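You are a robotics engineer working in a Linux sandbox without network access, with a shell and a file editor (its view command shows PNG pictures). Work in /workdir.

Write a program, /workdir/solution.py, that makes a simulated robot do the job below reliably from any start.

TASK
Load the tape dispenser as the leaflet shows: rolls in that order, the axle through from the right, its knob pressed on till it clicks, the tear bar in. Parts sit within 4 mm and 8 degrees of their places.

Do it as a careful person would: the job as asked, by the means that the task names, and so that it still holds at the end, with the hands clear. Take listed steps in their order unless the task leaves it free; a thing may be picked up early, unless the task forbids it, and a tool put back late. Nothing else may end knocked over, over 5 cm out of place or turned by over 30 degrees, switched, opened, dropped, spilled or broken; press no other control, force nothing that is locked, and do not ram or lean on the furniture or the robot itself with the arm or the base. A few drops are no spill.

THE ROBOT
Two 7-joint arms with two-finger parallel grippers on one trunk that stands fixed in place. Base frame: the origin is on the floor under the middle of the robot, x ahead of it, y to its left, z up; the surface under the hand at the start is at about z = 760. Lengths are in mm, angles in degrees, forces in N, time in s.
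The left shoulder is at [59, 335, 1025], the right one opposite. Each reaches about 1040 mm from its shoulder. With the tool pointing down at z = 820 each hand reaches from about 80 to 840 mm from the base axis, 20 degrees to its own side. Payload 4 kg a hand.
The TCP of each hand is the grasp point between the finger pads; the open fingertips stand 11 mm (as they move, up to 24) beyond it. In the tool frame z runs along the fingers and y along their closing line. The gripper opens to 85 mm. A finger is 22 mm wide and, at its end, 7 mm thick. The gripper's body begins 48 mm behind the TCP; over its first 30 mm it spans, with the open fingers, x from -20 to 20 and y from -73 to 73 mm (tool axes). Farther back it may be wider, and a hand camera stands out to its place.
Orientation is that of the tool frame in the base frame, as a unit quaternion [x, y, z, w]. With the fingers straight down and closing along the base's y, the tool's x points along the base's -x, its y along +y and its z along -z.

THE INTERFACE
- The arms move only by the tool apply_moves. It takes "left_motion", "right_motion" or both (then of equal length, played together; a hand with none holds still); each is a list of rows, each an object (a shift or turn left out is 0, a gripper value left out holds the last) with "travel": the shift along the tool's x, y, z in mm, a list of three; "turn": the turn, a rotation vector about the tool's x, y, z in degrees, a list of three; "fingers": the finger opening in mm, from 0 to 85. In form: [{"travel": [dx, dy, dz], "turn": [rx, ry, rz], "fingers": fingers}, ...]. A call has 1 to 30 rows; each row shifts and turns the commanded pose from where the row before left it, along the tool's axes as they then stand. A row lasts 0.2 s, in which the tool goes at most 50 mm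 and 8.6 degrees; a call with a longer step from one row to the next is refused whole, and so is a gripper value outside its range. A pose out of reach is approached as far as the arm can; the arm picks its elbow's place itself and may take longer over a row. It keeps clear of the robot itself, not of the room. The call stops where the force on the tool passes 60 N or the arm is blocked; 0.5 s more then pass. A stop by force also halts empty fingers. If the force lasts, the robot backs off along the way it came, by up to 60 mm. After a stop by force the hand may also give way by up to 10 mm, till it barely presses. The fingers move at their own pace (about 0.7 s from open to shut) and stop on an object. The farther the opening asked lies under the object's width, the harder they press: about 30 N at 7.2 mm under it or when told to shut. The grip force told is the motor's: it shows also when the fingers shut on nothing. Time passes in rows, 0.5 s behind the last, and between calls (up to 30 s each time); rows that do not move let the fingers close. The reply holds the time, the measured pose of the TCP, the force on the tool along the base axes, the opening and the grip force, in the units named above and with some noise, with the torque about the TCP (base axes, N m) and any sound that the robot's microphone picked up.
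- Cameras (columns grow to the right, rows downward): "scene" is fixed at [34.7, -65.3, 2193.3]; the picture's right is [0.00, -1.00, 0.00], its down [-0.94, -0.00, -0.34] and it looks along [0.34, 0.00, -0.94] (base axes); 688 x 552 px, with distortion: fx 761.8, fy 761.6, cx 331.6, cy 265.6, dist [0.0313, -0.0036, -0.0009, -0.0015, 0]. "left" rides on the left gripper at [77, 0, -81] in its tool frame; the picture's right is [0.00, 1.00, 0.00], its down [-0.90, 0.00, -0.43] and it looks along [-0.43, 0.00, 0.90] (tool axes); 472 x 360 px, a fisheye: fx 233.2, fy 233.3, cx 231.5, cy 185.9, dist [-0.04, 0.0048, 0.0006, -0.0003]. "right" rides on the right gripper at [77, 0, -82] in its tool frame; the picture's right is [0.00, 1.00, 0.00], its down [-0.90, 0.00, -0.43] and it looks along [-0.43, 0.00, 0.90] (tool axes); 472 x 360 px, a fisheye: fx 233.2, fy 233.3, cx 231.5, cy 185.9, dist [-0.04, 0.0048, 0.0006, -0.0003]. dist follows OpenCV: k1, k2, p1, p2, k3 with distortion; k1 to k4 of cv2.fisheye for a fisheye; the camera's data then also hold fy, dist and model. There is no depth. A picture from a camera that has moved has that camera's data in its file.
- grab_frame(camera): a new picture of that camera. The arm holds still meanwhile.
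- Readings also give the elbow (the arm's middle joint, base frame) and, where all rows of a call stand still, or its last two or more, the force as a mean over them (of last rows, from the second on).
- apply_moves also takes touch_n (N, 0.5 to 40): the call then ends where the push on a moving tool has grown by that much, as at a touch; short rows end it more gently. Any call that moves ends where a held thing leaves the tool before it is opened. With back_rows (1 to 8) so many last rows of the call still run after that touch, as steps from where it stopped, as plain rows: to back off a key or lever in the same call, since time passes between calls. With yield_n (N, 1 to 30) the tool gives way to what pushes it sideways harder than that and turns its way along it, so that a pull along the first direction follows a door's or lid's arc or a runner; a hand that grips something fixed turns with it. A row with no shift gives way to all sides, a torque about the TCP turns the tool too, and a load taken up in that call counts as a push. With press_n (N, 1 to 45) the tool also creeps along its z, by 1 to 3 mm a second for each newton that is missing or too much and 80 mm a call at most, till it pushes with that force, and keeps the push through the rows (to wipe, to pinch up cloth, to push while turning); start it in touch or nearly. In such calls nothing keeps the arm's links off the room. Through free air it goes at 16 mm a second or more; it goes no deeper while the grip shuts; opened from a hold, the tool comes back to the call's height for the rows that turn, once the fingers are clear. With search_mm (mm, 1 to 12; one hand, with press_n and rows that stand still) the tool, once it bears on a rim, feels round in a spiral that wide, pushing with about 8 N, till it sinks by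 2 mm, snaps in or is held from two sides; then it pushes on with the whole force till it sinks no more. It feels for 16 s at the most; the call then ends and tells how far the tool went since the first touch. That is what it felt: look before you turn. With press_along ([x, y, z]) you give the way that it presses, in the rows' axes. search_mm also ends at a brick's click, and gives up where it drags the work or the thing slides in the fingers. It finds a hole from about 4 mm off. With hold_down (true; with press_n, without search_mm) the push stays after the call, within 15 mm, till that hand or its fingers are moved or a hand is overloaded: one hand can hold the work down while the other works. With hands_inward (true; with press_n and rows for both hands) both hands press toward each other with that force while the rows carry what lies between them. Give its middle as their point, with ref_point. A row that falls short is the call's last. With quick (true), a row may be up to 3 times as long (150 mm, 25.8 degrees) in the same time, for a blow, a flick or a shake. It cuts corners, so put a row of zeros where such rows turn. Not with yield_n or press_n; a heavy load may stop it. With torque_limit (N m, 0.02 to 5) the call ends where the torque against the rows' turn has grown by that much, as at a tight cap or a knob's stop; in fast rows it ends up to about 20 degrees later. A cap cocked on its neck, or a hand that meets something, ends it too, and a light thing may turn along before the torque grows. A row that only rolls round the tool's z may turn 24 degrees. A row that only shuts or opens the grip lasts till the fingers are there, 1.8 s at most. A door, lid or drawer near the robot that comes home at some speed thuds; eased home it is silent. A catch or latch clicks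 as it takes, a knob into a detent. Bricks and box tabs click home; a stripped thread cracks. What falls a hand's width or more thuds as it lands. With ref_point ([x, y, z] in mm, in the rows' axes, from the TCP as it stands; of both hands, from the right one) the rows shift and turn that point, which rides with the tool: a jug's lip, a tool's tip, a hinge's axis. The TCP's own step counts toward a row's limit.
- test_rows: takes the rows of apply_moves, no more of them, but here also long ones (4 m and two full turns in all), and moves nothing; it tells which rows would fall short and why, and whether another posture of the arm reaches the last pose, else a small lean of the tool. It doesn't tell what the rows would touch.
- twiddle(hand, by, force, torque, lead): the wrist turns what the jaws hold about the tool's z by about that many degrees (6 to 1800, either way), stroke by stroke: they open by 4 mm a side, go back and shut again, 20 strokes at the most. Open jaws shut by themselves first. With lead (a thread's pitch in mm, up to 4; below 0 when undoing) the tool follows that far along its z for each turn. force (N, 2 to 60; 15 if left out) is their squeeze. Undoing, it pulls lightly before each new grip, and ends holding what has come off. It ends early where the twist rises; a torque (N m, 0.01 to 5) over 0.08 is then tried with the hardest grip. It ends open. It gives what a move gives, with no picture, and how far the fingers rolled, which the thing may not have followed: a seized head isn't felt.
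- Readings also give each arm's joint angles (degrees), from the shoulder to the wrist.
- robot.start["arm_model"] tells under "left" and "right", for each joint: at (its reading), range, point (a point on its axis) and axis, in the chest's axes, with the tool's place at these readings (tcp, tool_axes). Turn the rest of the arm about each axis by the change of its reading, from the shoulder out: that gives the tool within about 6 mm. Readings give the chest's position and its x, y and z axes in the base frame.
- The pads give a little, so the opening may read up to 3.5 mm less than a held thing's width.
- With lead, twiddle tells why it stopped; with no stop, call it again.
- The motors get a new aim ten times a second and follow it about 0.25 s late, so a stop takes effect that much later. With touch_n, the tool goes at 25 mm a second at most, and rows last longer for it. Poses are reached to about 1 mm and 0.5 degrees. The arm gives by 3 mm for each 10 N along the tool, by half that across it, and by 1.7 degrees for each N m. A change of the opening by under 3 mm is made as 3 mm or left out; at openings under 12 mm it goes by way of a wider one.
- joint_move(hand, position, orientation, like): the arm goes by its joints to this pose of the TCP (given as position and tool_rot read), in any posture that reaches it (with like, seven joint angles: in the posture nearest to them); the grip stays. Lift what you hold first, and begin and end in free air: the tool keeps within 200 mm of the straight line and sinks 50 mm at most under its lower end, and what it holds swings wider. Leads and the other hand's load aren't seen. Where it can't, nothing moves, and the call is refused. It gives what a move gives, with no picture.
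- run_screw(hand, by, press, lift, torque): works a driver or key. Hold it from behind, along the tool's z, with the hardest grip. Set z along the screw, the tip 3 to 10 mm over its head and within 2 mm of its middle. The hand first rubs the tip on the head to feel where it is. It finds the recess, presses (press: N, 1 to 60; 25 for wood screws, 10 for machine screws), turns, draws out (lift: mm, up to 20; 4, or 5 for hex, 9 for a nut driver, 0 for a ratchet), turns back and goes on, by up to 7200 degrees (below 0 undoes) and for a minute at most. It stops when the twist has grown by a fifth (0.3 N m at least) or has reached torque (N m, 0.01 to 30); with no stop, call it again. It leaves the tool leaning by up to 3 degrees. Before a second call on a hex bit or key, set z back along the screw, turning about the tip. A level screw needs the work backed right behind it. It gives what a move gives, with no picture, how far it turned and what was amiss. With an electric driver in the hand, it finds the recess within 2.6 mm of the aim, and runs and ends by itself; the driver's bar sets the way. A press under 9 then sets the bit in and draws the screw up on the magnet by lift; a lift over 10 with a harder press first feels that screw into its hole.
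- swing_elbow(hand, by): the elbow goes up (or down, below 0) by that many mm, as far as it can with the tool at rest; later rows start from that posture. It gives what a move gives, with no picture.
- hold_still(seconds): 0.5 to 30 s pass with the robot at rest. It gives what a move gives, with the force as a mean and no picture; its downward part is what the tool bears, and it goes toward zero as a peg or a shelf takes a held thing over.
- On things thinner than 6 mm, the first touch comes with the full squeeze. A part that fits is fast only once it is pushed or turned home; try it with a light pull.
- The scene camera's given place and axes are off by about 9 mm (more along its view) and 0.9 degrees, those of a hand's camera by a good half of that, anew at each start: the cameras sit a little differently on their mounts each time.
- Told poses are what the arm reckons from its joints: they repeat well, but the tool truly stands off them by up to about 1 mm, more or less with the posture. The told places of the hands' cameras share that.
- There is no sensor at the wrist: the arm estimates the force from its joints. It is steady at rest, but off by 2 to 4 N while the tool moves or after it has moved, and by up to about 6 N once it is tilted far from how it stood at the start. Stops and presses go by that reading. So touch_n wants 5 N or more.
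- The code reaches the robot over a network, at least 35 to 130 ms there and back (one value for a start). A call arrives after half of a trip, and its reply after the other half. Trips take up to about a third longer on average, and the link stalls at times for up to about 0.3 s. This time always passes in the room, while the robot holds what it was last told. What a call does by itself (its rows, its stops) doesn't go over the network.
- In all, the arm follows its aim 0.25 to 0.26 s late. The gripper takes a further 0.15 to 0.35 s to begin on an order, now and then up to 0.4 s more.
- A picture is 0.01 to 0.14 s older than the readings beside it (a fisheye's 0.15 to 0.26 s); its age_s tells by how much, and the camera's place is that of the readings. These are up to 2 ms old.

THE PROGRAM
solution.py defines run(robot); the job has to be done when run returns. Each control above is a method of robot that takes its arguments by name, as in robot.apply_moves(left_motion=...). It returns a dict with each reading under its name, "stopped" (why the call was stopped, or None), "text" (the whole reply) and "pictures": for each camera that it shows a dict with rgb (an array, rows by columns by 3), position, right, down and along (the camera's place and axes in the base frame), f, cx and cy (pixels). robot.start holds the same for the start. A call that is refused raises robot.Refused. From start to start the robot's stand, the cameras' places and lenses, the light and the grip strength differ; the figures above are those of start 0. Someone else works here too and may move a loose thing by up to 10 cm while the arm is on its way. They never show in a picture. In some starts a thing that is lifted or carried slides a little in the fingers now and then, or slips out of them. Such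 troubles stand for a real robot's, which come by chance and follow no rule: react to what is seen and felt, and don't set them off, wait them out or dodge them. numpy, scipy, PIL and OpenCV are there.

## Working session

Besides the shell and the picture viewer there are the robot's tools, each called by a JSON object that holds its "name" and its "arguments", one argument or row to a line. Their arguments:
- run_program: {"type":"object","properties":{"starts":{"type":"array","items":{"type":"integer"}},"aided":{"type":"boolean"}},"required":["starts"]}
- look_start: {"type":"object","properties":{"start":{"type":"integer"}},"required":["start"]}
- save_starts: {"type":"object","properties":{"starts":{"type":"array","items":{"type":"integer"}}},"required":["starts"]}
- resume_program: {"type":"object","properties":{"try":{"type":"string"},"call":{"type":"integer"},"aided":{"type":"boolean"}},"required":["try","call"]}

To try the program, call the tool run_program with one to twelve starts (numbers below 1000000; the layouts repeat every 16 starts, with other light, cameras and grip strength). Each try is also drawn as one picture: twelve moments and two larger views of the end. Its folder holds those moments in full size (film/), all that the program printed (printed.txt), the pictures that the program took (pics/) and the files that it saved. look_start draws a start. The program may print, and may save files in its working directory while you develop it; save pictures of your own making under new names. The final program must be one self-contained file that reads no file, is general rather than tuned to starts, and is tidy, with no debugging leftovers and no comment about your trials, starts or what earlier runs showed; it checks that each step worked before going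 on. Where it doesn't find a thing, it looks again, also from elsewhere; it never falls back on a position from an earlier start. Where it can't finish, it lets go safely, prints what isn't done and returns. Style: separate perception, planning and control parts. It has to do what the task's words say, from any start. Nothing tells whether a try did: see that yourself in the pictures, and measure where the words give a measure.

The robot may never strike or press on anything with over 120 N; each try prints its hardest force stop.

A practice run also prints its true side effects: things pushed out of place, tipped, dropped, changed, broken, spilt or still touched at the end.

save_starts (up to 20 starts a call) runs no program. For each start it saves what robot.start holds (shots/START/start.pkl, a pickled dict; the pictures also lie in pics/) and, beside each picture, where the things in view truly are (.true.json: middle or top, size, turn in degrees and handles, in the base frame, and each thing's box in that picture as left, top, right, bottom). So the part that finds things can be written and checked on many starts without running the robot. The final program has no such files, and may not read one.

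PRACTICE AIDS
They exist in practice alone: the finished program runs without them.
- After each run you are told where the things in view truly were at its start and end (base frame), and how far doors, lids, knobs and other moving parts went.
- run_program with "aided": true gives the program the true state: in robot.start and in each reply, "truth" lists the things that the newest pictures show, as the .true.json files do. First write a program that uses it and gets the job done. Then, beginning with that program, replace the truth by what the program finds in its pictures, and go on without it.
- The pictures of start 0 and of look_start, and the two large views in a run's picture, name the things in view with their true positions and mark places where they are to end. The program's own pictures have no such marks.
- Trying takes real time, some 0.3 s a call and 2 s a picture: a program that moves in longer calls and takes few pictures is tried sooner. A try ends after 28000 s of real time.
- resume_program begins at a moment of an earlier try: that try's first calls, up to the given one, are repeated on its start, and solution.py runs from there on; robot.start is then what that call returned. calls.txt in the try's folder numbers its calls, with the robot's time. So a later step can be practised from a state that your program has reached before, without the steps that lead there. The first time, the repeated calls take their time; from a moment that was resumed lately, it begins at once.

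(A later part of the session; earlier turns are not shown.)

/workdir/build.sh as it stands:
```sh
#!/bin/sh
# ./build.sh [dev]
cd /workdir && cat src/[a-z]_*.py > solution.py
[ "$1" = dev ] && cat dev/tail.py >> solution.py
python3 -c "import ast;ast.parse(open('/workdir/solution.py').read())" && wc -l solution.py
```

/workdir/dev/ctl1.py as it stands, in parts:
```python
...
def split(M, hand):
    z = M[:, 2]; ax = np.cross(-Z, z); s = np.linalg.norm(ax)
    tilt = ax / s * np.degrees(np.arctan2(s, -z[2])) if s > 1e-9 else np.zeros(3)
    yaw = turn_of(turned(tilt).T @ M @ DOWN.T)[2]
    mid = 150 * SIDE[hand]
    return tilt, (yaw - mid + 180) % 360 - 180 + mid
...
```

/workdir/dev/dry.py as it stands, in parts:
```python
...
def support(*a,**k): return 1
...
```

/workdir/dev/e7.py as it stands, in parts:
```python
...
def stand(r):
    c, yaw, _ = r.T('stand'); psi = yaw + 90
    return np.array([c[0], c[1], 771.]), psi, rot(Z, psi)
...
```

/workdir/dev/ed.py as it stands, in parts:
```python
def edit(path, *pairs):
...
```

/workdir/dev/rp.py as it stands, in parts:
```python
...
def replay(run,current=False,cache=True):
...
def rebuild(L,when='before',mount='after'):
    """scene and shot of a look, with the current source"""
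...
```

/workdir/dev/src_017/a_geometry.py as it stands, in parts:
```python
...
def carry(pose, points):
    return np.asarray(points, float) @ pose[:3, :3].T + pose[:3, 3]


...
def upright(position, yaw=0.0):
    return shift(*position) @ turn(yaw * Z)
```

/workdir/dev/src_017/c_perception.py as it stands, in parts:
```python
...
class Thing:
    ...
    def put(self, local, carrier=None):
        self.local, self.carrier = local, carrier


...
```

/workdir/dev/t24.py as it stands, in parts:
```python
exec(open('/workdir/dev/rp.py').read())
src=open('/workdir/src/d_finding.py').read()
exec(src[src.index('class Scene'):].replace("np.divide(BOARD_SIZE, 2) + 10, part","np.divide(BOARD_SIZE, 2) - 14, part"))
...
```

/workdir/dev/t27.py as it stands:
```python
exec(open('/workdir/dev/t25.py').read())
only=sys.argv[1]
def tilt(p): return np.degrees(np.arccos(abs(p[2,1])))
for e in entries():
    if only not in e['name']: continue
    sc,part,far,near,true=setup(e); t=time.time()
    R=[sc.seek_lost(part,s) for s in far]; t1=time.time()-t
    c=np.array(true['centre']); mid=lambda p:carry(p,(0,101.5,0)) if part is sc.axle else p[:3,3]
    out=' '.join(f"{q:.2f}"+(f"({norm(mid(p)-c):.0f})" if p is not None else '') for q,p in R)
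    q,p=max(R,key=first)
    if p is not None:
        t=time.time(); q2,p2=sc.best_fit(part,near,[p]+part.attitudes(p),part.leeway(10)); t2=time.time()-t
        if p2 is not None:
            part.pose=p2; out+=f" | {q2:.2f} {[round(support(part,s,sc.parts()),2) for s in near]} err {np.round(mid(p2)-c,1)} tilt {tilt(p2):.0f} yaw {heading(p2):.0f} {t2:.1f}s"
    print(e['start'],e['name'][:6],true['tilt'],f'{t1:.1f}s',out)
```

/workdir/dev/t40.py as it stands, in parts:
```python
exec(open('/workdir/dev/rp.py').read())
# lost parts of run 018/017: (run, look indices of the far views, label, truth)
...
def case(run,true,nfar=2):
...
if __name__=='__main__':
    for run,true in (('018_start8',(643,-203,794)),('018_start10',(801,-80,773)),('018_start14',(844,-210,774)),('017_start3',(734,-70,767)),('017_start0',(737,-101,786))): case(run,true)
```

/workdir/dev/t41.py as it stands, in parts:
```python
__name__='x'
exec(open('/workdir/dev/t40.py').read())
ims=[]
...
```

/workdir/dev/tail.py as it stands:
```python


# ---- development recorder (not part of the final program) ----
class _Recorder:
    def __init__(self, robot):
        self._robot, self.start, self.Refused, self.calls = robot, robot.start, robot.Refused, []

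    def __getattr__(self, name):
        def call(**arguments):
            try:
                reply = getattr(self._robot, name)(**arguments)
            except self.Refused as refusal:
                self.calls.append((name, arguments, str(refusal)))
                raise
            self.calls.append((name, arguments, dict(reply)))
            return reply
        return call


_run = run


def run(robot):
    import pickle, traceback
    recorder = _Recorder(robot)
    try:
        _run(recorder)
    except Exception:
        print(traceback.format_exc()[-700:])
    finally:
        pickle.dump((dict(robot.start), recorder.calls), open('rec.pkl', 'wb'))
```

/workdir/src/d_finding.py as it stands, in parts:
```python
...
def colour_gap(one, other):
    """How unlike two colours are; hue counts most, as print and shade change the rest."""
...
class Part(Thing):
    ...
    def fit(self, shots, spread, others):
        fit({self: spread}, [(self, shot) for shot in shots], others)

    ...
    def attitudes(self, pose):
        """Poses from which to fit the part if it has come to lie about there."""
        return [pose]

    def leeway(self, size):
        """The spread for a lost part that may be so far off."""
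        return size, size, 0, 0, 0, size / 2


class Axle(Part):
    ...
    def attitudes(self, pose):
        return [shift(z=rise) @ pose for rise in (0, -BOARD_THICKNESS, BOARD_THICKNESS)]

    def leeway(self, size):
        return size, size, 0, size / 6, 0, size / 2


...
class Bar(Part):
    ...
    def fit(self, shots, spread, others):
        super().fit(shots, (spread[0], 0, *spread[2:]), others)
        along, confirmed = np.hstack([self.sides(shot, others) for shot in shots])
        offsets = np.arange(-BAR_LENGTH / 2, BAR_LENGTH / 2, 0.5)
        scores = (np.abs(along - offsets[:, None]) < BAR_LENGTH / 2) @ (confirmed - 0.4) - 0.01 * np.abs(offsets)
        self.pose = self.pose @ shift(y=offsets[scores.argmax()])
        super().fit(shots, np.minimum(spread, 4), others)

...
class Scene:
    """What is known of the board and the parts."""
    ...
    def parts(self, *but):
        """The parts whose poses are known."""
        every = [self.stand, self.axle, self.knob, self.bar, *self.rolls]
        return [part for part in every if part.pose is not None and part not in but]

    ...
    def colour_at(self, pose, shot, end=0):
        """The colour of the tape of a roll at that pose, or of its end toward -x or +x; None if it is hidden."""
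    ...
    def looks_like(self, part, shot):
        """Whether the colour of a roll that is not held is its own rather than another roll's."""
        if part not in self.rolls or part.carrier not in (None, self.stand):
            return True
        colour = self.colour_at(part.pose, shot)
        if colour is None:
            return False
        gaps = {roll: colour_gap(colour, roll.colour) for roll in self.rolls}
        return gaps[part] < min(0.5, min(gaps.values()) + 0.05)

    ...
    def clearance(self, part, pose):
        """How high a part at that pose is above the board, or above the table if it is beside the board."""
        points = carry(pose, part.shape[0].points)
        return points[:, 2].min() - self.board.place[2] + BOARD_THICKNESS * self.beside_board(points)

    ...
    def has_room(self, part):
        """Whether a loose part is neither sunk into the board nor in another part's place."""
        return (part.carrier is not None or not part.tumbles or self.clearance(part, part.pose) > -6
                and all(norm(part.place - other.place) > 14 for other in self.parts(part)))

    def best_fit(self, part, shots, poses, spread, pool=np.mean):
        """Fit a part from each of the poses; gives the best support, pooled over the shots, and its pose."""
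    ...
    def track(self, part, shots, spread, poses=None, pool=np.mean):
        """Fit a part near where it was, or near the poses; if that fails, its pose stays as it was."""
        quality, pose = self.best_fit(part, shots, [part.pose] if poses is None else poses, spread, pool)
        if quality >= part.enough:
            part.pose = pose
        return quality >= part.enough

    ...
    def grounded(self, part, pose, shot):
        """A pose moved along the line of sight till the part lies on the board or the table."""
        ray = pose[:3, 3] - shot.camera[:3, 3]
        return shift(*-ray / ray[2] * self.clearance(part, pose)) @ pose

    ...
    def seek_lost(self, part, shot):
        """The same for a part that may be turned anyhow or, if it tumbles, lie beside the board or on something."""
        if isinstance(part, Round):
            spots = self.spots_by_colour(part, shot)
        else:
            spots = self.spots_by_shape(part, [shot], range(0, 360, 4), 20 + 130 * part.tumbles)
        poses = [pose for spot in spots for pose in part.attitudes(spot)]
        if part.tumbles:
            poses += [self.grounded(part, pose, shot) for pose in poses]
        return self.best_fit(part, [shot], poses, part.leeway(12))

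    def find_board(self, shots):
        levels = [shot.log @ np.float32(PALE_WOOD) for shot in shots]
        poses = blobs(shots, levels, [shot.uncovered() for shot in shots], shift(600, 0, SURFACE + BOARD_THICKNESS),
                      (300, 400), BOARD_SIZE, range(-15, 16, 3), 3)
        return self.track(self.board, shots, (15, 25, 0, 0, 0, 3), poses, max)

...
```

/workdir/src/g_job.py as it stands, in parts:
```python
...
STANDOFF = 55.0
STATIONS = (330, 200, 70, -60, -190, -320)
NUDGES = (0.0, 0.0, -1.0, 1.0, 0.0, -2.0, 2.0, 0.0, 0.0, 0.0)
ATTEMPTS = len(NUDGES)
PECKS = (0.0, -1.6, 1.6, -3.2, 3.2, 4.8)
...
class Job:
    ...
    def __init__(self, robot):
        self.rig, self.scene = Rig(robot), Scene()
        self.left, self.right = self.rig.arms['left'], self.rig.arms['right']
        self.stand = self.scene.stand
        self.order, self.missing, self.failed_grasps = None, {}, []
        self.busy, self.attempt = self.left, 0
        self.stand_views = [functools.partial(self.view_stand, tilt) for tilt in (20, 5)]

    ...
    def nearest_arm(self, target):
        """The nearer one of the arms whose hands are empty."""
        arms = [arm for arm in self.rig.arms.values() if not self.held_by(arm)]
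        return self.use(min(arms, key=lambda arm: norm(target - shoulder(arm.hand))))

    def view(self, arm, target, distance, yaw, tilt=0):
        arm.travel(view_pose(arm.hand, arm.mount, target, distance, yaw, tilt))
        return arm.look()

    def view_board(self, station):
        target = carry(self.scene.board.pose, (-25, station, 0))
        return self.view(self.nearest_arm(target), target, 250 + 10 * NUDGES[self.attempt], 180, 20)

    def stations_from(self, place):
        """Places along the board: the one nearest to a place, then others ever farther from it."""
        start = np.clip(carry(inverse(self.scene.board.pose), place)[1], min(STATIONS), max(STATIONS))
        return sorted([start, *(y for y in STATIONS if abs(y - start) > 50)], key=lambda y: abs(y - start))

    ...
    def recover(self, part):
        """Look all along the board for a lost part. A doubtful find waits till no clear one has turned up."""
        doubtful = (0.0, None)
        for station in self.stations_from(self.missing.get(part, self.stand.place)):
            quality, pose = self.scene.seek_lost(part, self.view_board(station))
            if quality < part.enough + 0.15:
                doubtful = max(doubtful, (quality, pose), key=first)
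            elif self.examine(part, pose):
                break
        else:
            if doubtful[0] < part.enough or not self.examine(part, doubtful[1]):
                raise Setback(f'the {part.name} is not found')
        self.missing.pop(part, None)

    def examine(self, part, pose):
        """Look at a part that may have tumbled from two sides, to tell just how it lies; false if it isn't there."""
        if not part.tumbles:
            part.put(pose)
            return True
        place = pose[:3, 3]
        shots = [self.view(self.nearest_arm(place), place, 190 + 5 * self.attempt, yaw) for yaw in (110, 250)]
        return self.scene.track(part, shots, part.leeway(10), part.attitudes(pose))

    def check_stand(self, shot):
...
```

View /workdir/view/a.png

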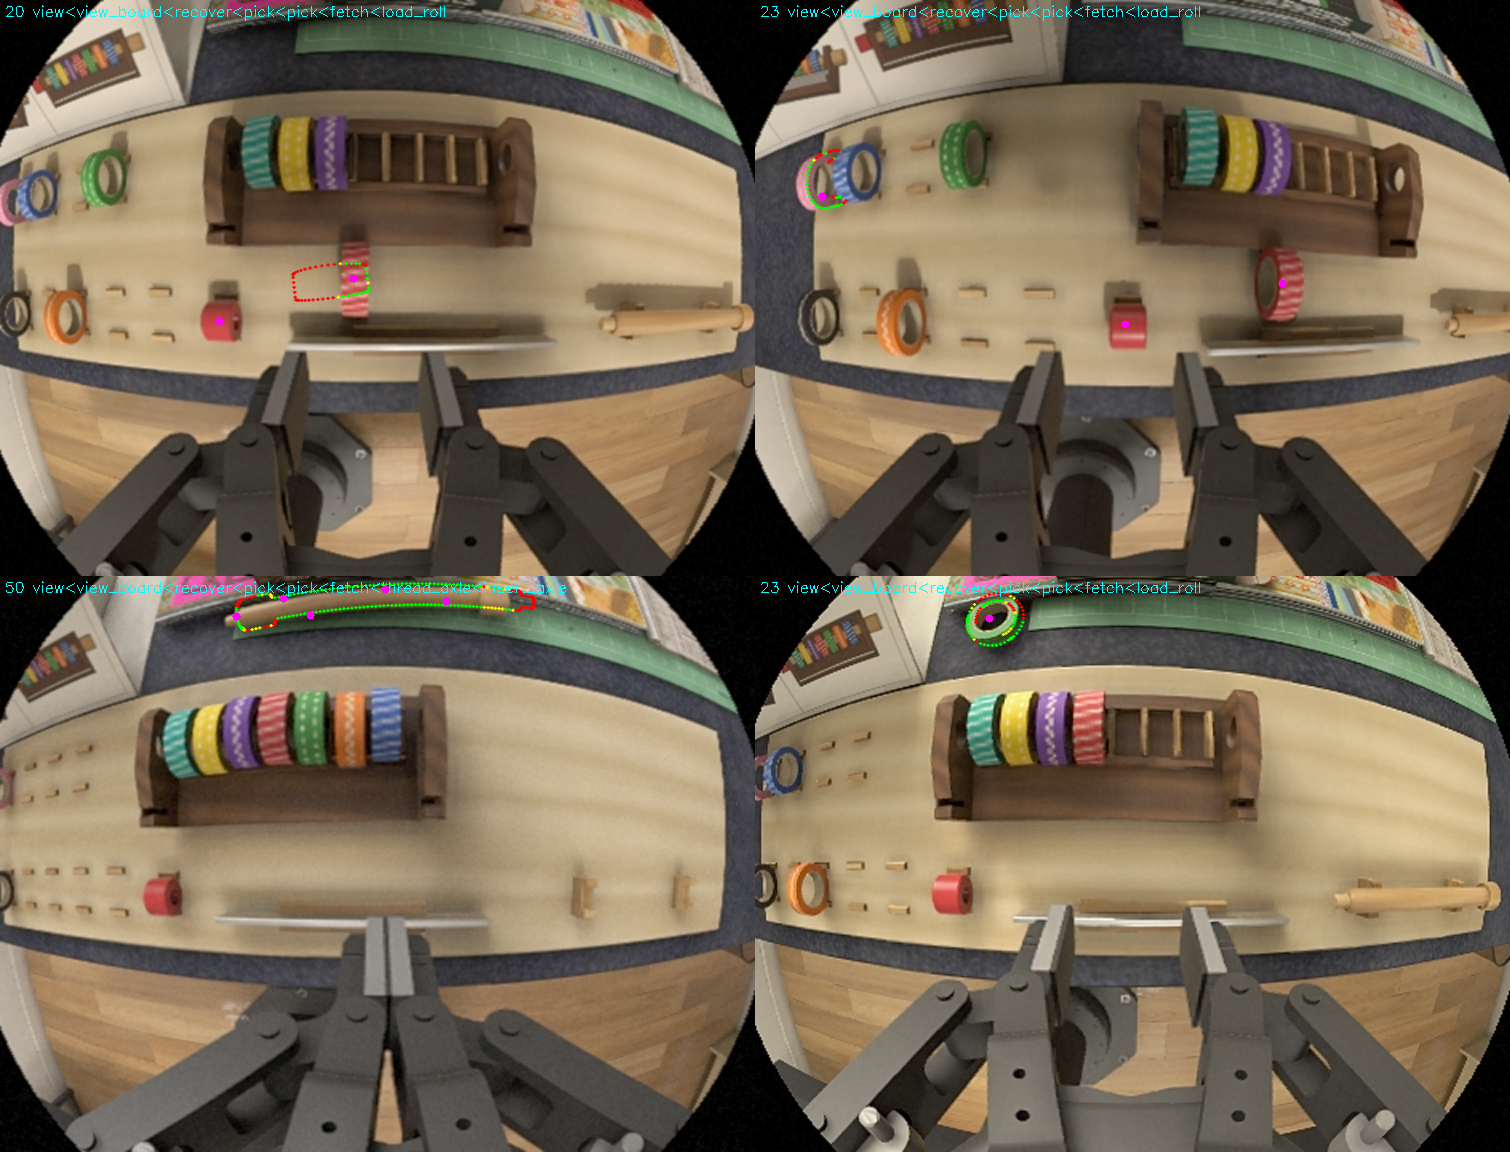

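```bash
cd /workdir && cat > dev/t42.py <<'E'
__name__='x'
exec(open('/workdir/dev/t40.py').read())
sl=Scene.seek_lost
def seek_lost(sc,part,s):
    part.put(upright((643,-203,794))); part.fit([s],part.leeway(12),sc.parts()); c=sc.colour_at(part.pose,s)
    print(np.round(part.place),part.support(s,sc.parts()),sc.has_room(part),sc.clearance(part,part.pose),'colour',c,'own',part.colour,[round(float(colour_gap(c,r.colour)),2) for r in sc.rolls]); print([np.round(r.colour,2) for r in sc.rolls][-4:]); return 0,None
Scene.seek_lost=seek_lost
case('018_start8',(643,-203,794))
E
python3 dev/t42.py; grep -n 'LR' runs/018_start8/trace.txt | sed -n 9,12p | cut -c1-200
```

```text
[ 628. -203.  813.] 0.6092777623161962 True 19.77872318944094 colour [-1.59 -1.75 -1.85] own [-0.12 -0.8  -0.6 ] [1.73, 0.47, 1.79, 0.63, 0.52, 1.52, 1.12, 0.6]
[array([-0.13, -0.2 , -1.19], dtype=float32), array([-0.87, -1.18, -0.24], dtype=float32), array([-1.32, -0.59, -1.09], dtype=float32), array([-0.12, -0.8 , -0.6 ], dtype=float32)]
018_start8 roll4 0.00 False 0s
[ 642. -204.  792.] 0.5366560415413776 True -0.9763258240487858 colour [-0.29 -1.07 -0.87] own [-0.12 -0.8  -0.6 ] [1.86, 0.53, 1.75, 0.8, 0.81, 1.24, 1.49, 0.05]
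[array([-0.13, -0.2 , -1.19], dtype=float32), array([-0.87, -1.18, -0.24], dtype=float32), array([-1.32, -0.59, -1.09], dtype=float32), array([-0.12, -0.8 , -0.6 ], dtype=float32)]
018_start8 roll4 0.00 False 0s
19:18 #60 120s r astray<confirm<LR | stand 0.76 [0.0, 0.0, -0.0] | roll6 0.78 [-1.6, 0.6, 0.1]
20:19 #62 124s r aim_at<pick<pick<fetch<LR | roll4 0.86 [-0.0, -0.4, -3.6] | #64 8  r:d[0.5, -0.6, 0.0] F[-3, -1, 2] | "roll 4: DROPPED at row 8"
21:20 #68 137s r view_board<recover<pick<pick<fetch<LR | roll4 0.76 [618, -110, 771]
22:21 #70 143s r examine<recover<pick<pick<fetch<LR | 
```

```bash
cd /workdir && cat > dev/t43.py <<'E'
exec(open('/workdir/dev/rp.py').read())
G={}; P=[]
for run in [r for r in sorted(os.listdir('runs')) if r[:3] in('017','018')]:
    for L in replay(run):
        kind=L['stack'].replace('view<','').split('<')[0]
        for e in L['events']:
            if e[0]=='fit' and e[1].startswith('roll') and e[2]>0.5 and kind in('aim_at','examine','view_board','astray','view_stand'):
                sc,s,by=rebuild(L); c=sc.colour_at(e[3],s)
                if c is not None: G.setdefault(kind,[]).append(colour_gap(c,e[5]))
    sc,s,by=rebuild([L for L in replay(run) if 'aim_at' in L['stack']][0])
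    P.append(min(colour_gap(a.colour,b.colour) for a,b in itertools.combinations(sc.rolls,2)))
for k,v in G.items(): print(k,len(v),np.round(np.percentile(v,[50,90,98,100]),2))
print(np.round(P,2))
E
timeout 550 python3 dev/t43.py
```

```text
aim_at 122 [0.07 0.1  0.12 0.13]
astray 80 [0.07 0.12 0.16 0.17]
view_board 73 [0.09 0.35 0.46 0.48]
examine 31 [0.04 0.11 0.17 0.24]
view_stand 76 [0.06 0.12 0.17 0.19]
[0.33 0.31 0.35 0.32 0.33 0.33 0.33 0.34 0.35 0.35 0.32 0.33 0.33 0.33 0.32 0.34]
```

```bash
cd /workdir && python3 - <<'E'
exec(open('dev/ed.py').read())
edit('d_finding.py',
 ("return gaps[part] < min(0.5, min(gaps.values()) + 0.05)","return gaps[part] < min(0.28, min(gaps.values()) + 0.05)"),
 ('''        if part.tumbles:
            poses += [self.grounded(part, pose, shot) for pose in poses]
        return self.best_fit(part, [shot], poses, part.leeway(12))
''','''        grounded = [self.grounded(part, pose, shot) for pose in poses if part.tumbles]
        return self.fit_lost(part, [shot], grounded, poses)

    def fit_lost(self, part, shots, likely, rough):
        """Like best_fit: closely from the likely poses, and with wide leeway from the rough ones."""
        return max(self.best_fit(part, shots, likely, part.leeway(6)),
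                   self.best_fit(part, shots, rough, part.leeway(12)), key=first)
'''))
edit('g_job.py',
 ('''    def view_board(self, station):
        target = carry(self.scene.board.pose, (-25, station, 0))
''','''    def view_board(self, station, ahead=FRONT_ROW):
        target = carry(self.scene.board.pose, (ahead, station, 0))
'''),
 ("STATIONS = (330, 200, 70, -60, -190, -320)\n","STATIONS = (330, 200, 70, -60, -190, -320)\nFRONT_ROW, BACK_ROW = -25.0, 100.0\n"),
 ('''        for station in self.stations_from(self.missing.get(part, self.stand.place)):
            quality, pose = self.scene.seek_lost(part, self.view_board(station))
''','''        stations = self.stations_from(self.missing.get(part, self.stand.place))
        for ahead, station in itertools.product((FRONT_ROW, BACK_ROW), stations):
            quality, pose = self.scene.seek_lost(part, self.view_board(station, ahead))
'''),
 ('''        if not part.tumbles:
            part.put(pose)
            return True
        place = pose[:3, 3]
        shots = [self.view(self.nearest_arm(place), place, 190 + 5 * self.attempt, yaw) for yaw in (110, 250)]
        return self.scene.track(part, shots, part.leeway(10), part.attitudes(pose))
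''','''        if part.tumbles:
            place = pose[:3, 3]
            shots = [self.view(self.nearest_arm(place), place, 190 + 5 * self.attempt, yaw) for yaw in (110, 250)]
            quality, pose = self.scene.fit_lost(part, shots, [pose], part.attitudes(pose))
            if quality < part.enough:
                return False
        part.put(pose)
        return True
'''))
s=open('dev/t27.py').read().replace("sc.best_fit(part,near,[p]+part.attitudes(p),part.leeway(10))","sc.fit_lost(part,near,[p],part.attitudes(p))").replace("[round(support(part,s,sc.parts()),2) for s in near]","''"); open('dev/t27.py','w').write(s)
E
timeout 500 python3 dev/t40.py & cd /workdir; timeout 500 python3 dev/t27.py '' > /tmp/o.txt; wait; cat /tmp/o.txt
```

```text
018_start8 roll4 0.56 [ 6.  0. -0.] 2s
018_start8 roll4 0.60 [ 79. 327.  -3.] 3s
018_start10 roll2 0.55 [-0. -0.  2.] 3s
018_start10 roll2 0.77 [ 2. -0. -1.] 2s
018_start14 axle 0.40 [-5. -2. -0.] 7s
017_start3 roll7 0.51 [ 4.  2. -4.] 2s
017_start3 roll7 0.49 [-2. -5. 10.] 3s
017_start0 roll7 0.71 [ 0.  2. -4.] 6s
017_start0 roll7 0.60 [-2. -0. -1.] 4s
0 orange 90 7.6s 0.74(4) | 0.76  err [ 0.3  0.9 -0.9] tilt 90 yaw -1 1.1s
0 purple 90 1.3s 0.76(1) | 0.78  err [ 0.4 -0.   0.2] tilt 90 yaw 179 0.9s
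0 red ta 0 1.8s 0.80(5) | 0.72  err [0.7 0.6 3.7] tilt 14 yaw -176 0.8s
0 tear b 0 3.8s 0.82(1) | 0.80  err [ 0.1 -0.2  1. ] tilt 90 yaw -0 0.3s
0 axle 91 6.6s 0.58(4) | 0.57  err [ 0.3  0.  -4.3] tilt 86 yaw 8 0.5s
1 purple 90 1.3s 0.88(1) | 0.83  err [-1.   0.7 -0. ] tilt 90 yaw 0 1.0s
1 orange 90 3.6s 0.55(9) | 0.46  err [2.4 1.  1.8] tilt 88 yaw -0 1.0s
1 red ta 162 1.5s 0.88(2) | 0.89  err [-0.8  0.4  0.3] tilt 19 yaw 116 0.8s
1 knob 90 1.2s 0.84(5) | 0.76  err [-0.4  1.3 -0.5] tilt 90 yaw -1 0.5s
1 tear b 0 3.7s 0.80(1) | 0.79  err [ 0.3 -0.9  0.8] tilt 90 yaw -180 0.2s
1 axle 91 12.0s 0.38(10) 0.40(14) | 0.28  err [ 3.4  0.3 12.5] tilt 89 yaw -177 0.5s
2 orange 90 7.8s 0.69(3) | 0.66  err [-1.   0.9 -1.7] tilt 89 yaw 17 1.0s
2 green  90 0.8s 0.93(2) | 0.90  err [-0.4  1.4  0.7] tilt 90 yaw -1 0.7s
2 teal t 90 1.1s 0.72(7) | 0.80  err [-0.5  0.5 -0.5] tilt 89 yaw 179 1.0s
2 knob 0 1.6s 0.74(2) | 0.74  err [-0.2  1.1  0.6] tilt 2 yaw -1 0.9s
2 tear b 111 4.0s 0.23(60) | 0.22  err [-26.9 -27.5   6.5] tilt 90 yaw 0 0.3s
2 axle 91 14.9s 0.43(13) 0.60(3) | 0.61  err [ 1.1  0.  -1. ] tilt 88 yaw 14 0.3s
3 orange 90 0.8s 0.73(4) | 0.80  err [ 0.5  0.3 -0. ] tilt 90 yaw -180 0.8s
3 teal t 90 1.2s 0.80(2) | 0.78  err [-0.4  0.7 -1.4] tilt 90 yaw 6 0.9s
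3 blue t 37 1.1s 0.69(1) | 0.75  err [-0.  -0.1  0.8] tilt 38 yaw -110 0.8s
3 knob 90 1.5s 0.80(6) | 0.74  err [ 0.3  0.9 -0.6] tilt 90 yaw 0 0.8s
3 tear b 115 3.3s 0.28(165) | 0.35  err [150.4  55.2   5.5] tilt 90 yaw 179 0.3s
3 axle 90 6.9s 0.68(1) | 0.60  err [ 0.4 -0.2  0.2] tilt 90 yaw -0 0.4s
4 purple 90 1.2s 0.79(2) | 0.80  err [ 0.1 -0.7  0.4] tilt 90 yaw 1 0.9s
4 green  90 4.0s 0.86(1) 0.81(2) | 0.78  err [ 0.5 -0.6  2.3] tilt 90 yaw 0 1.0s
4 blue t 155 1.6s 0.80(4) 0.79(1) | 0.85  err [-0.3 -0.1  2.3] tilt 26 yaw -5 0.6s
4 knob 90 1.4s 0.78(3) | 0.68  err [-0.1 -0.1  1.4] tilt 89 yaw -3 0.6s
4 tear b 0 2.9s 0.72(2) | 0.67  err [-0.4 -0.8  0.9] tilt 90 yaw 0 0.2s
4 axle 93 4.6s 0.39(14) | 0.29  err [-0.  -7.6 -1.6] tilt 83 yaw -174 0.3s
5 blue t 90 0.7s 0.68(2) | 0.75  err [ 0.3 -0.3  0.4] tilt 87 yaw -4 0.6s
5 red ta 0 2.6s 0.90(5) | 0.89  err [ 0.8 -0.   1. ] tilt 1 yaw 0 0.8s
5 purple 145 1.0s 0.85(3) | 0.84  err [-0.1 -0.2  0.1] tilt 35 yaw -111 0.7s
5 tear b 0 3.8s 0.84(7) | 0.83  err [-0.6 -1.1 -6. ] tilt 90 yaw -180 0.2s
5 axle 91 12.0s 0.40(5) 0.68(2) | 0.65  err [ 1.6 -0.5  0.4] tilt 88 yaw 12 0.4s
6 orange 90 6.7s 0.75(2) | 0.70  err [-0.7 -0.7 -0.1] tilt 90 yaw 0 0.9s
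6 blue t 90 1.3s 0.42(7) | 0.56  err [-1.1 -0.3 -3.1] tilt 89 yaw 2 0.9s
6 green  0 1.1s 0.81(5) | 0.85  err [0.1 0.5 2.1] tilt 3 yaw -0 0.9s
6 knob 90 1.6s 0.80(3) | 0.70  err [-0.3 -0.5 -0.3] tilt 90 yaw 2 0.8s
6 axle 91 6.3s 0.62(0) | 0.64  err [-0.3 -1.4 -0.5] tilt 88 yaw 2 0.3s
7 orange 90 4.3s 0.77(0) | 0.73  err [ 0.1 -0.4 -1. ] tilt 90 yaw -180 1.0s
7 teal t 10 3.1s 0.85(3) 0.79(4) 0.79(2) | 0.86  err [0.9 0.2 1.4] tilt 10 yaw -178 0.7s
7 yellow 90 1.4s 0.76(14) | 0.68  err [1.  0.4 3. ] tilt 90 yaw 0 0.9s
7 knob 90 1.5s 0.66(4) | 0.62  err [-0.9 -1.6  1.2] tilt 85 yaw 107 0.5s
7 tear b 0 4.1s 0.73(1) | 0.69  err [ 0.6 -1.1  1.2] tilt 90 yaw 0 0.3s
7 axle 90 6.5s 0.67(11) | 0.53  err [ 0.8  0.2 -0.2] tilt 89 yaw 1 0.5s
```

```bash
cd /workdir && ./build.sh dev
```

```text
1799 solution.py
```

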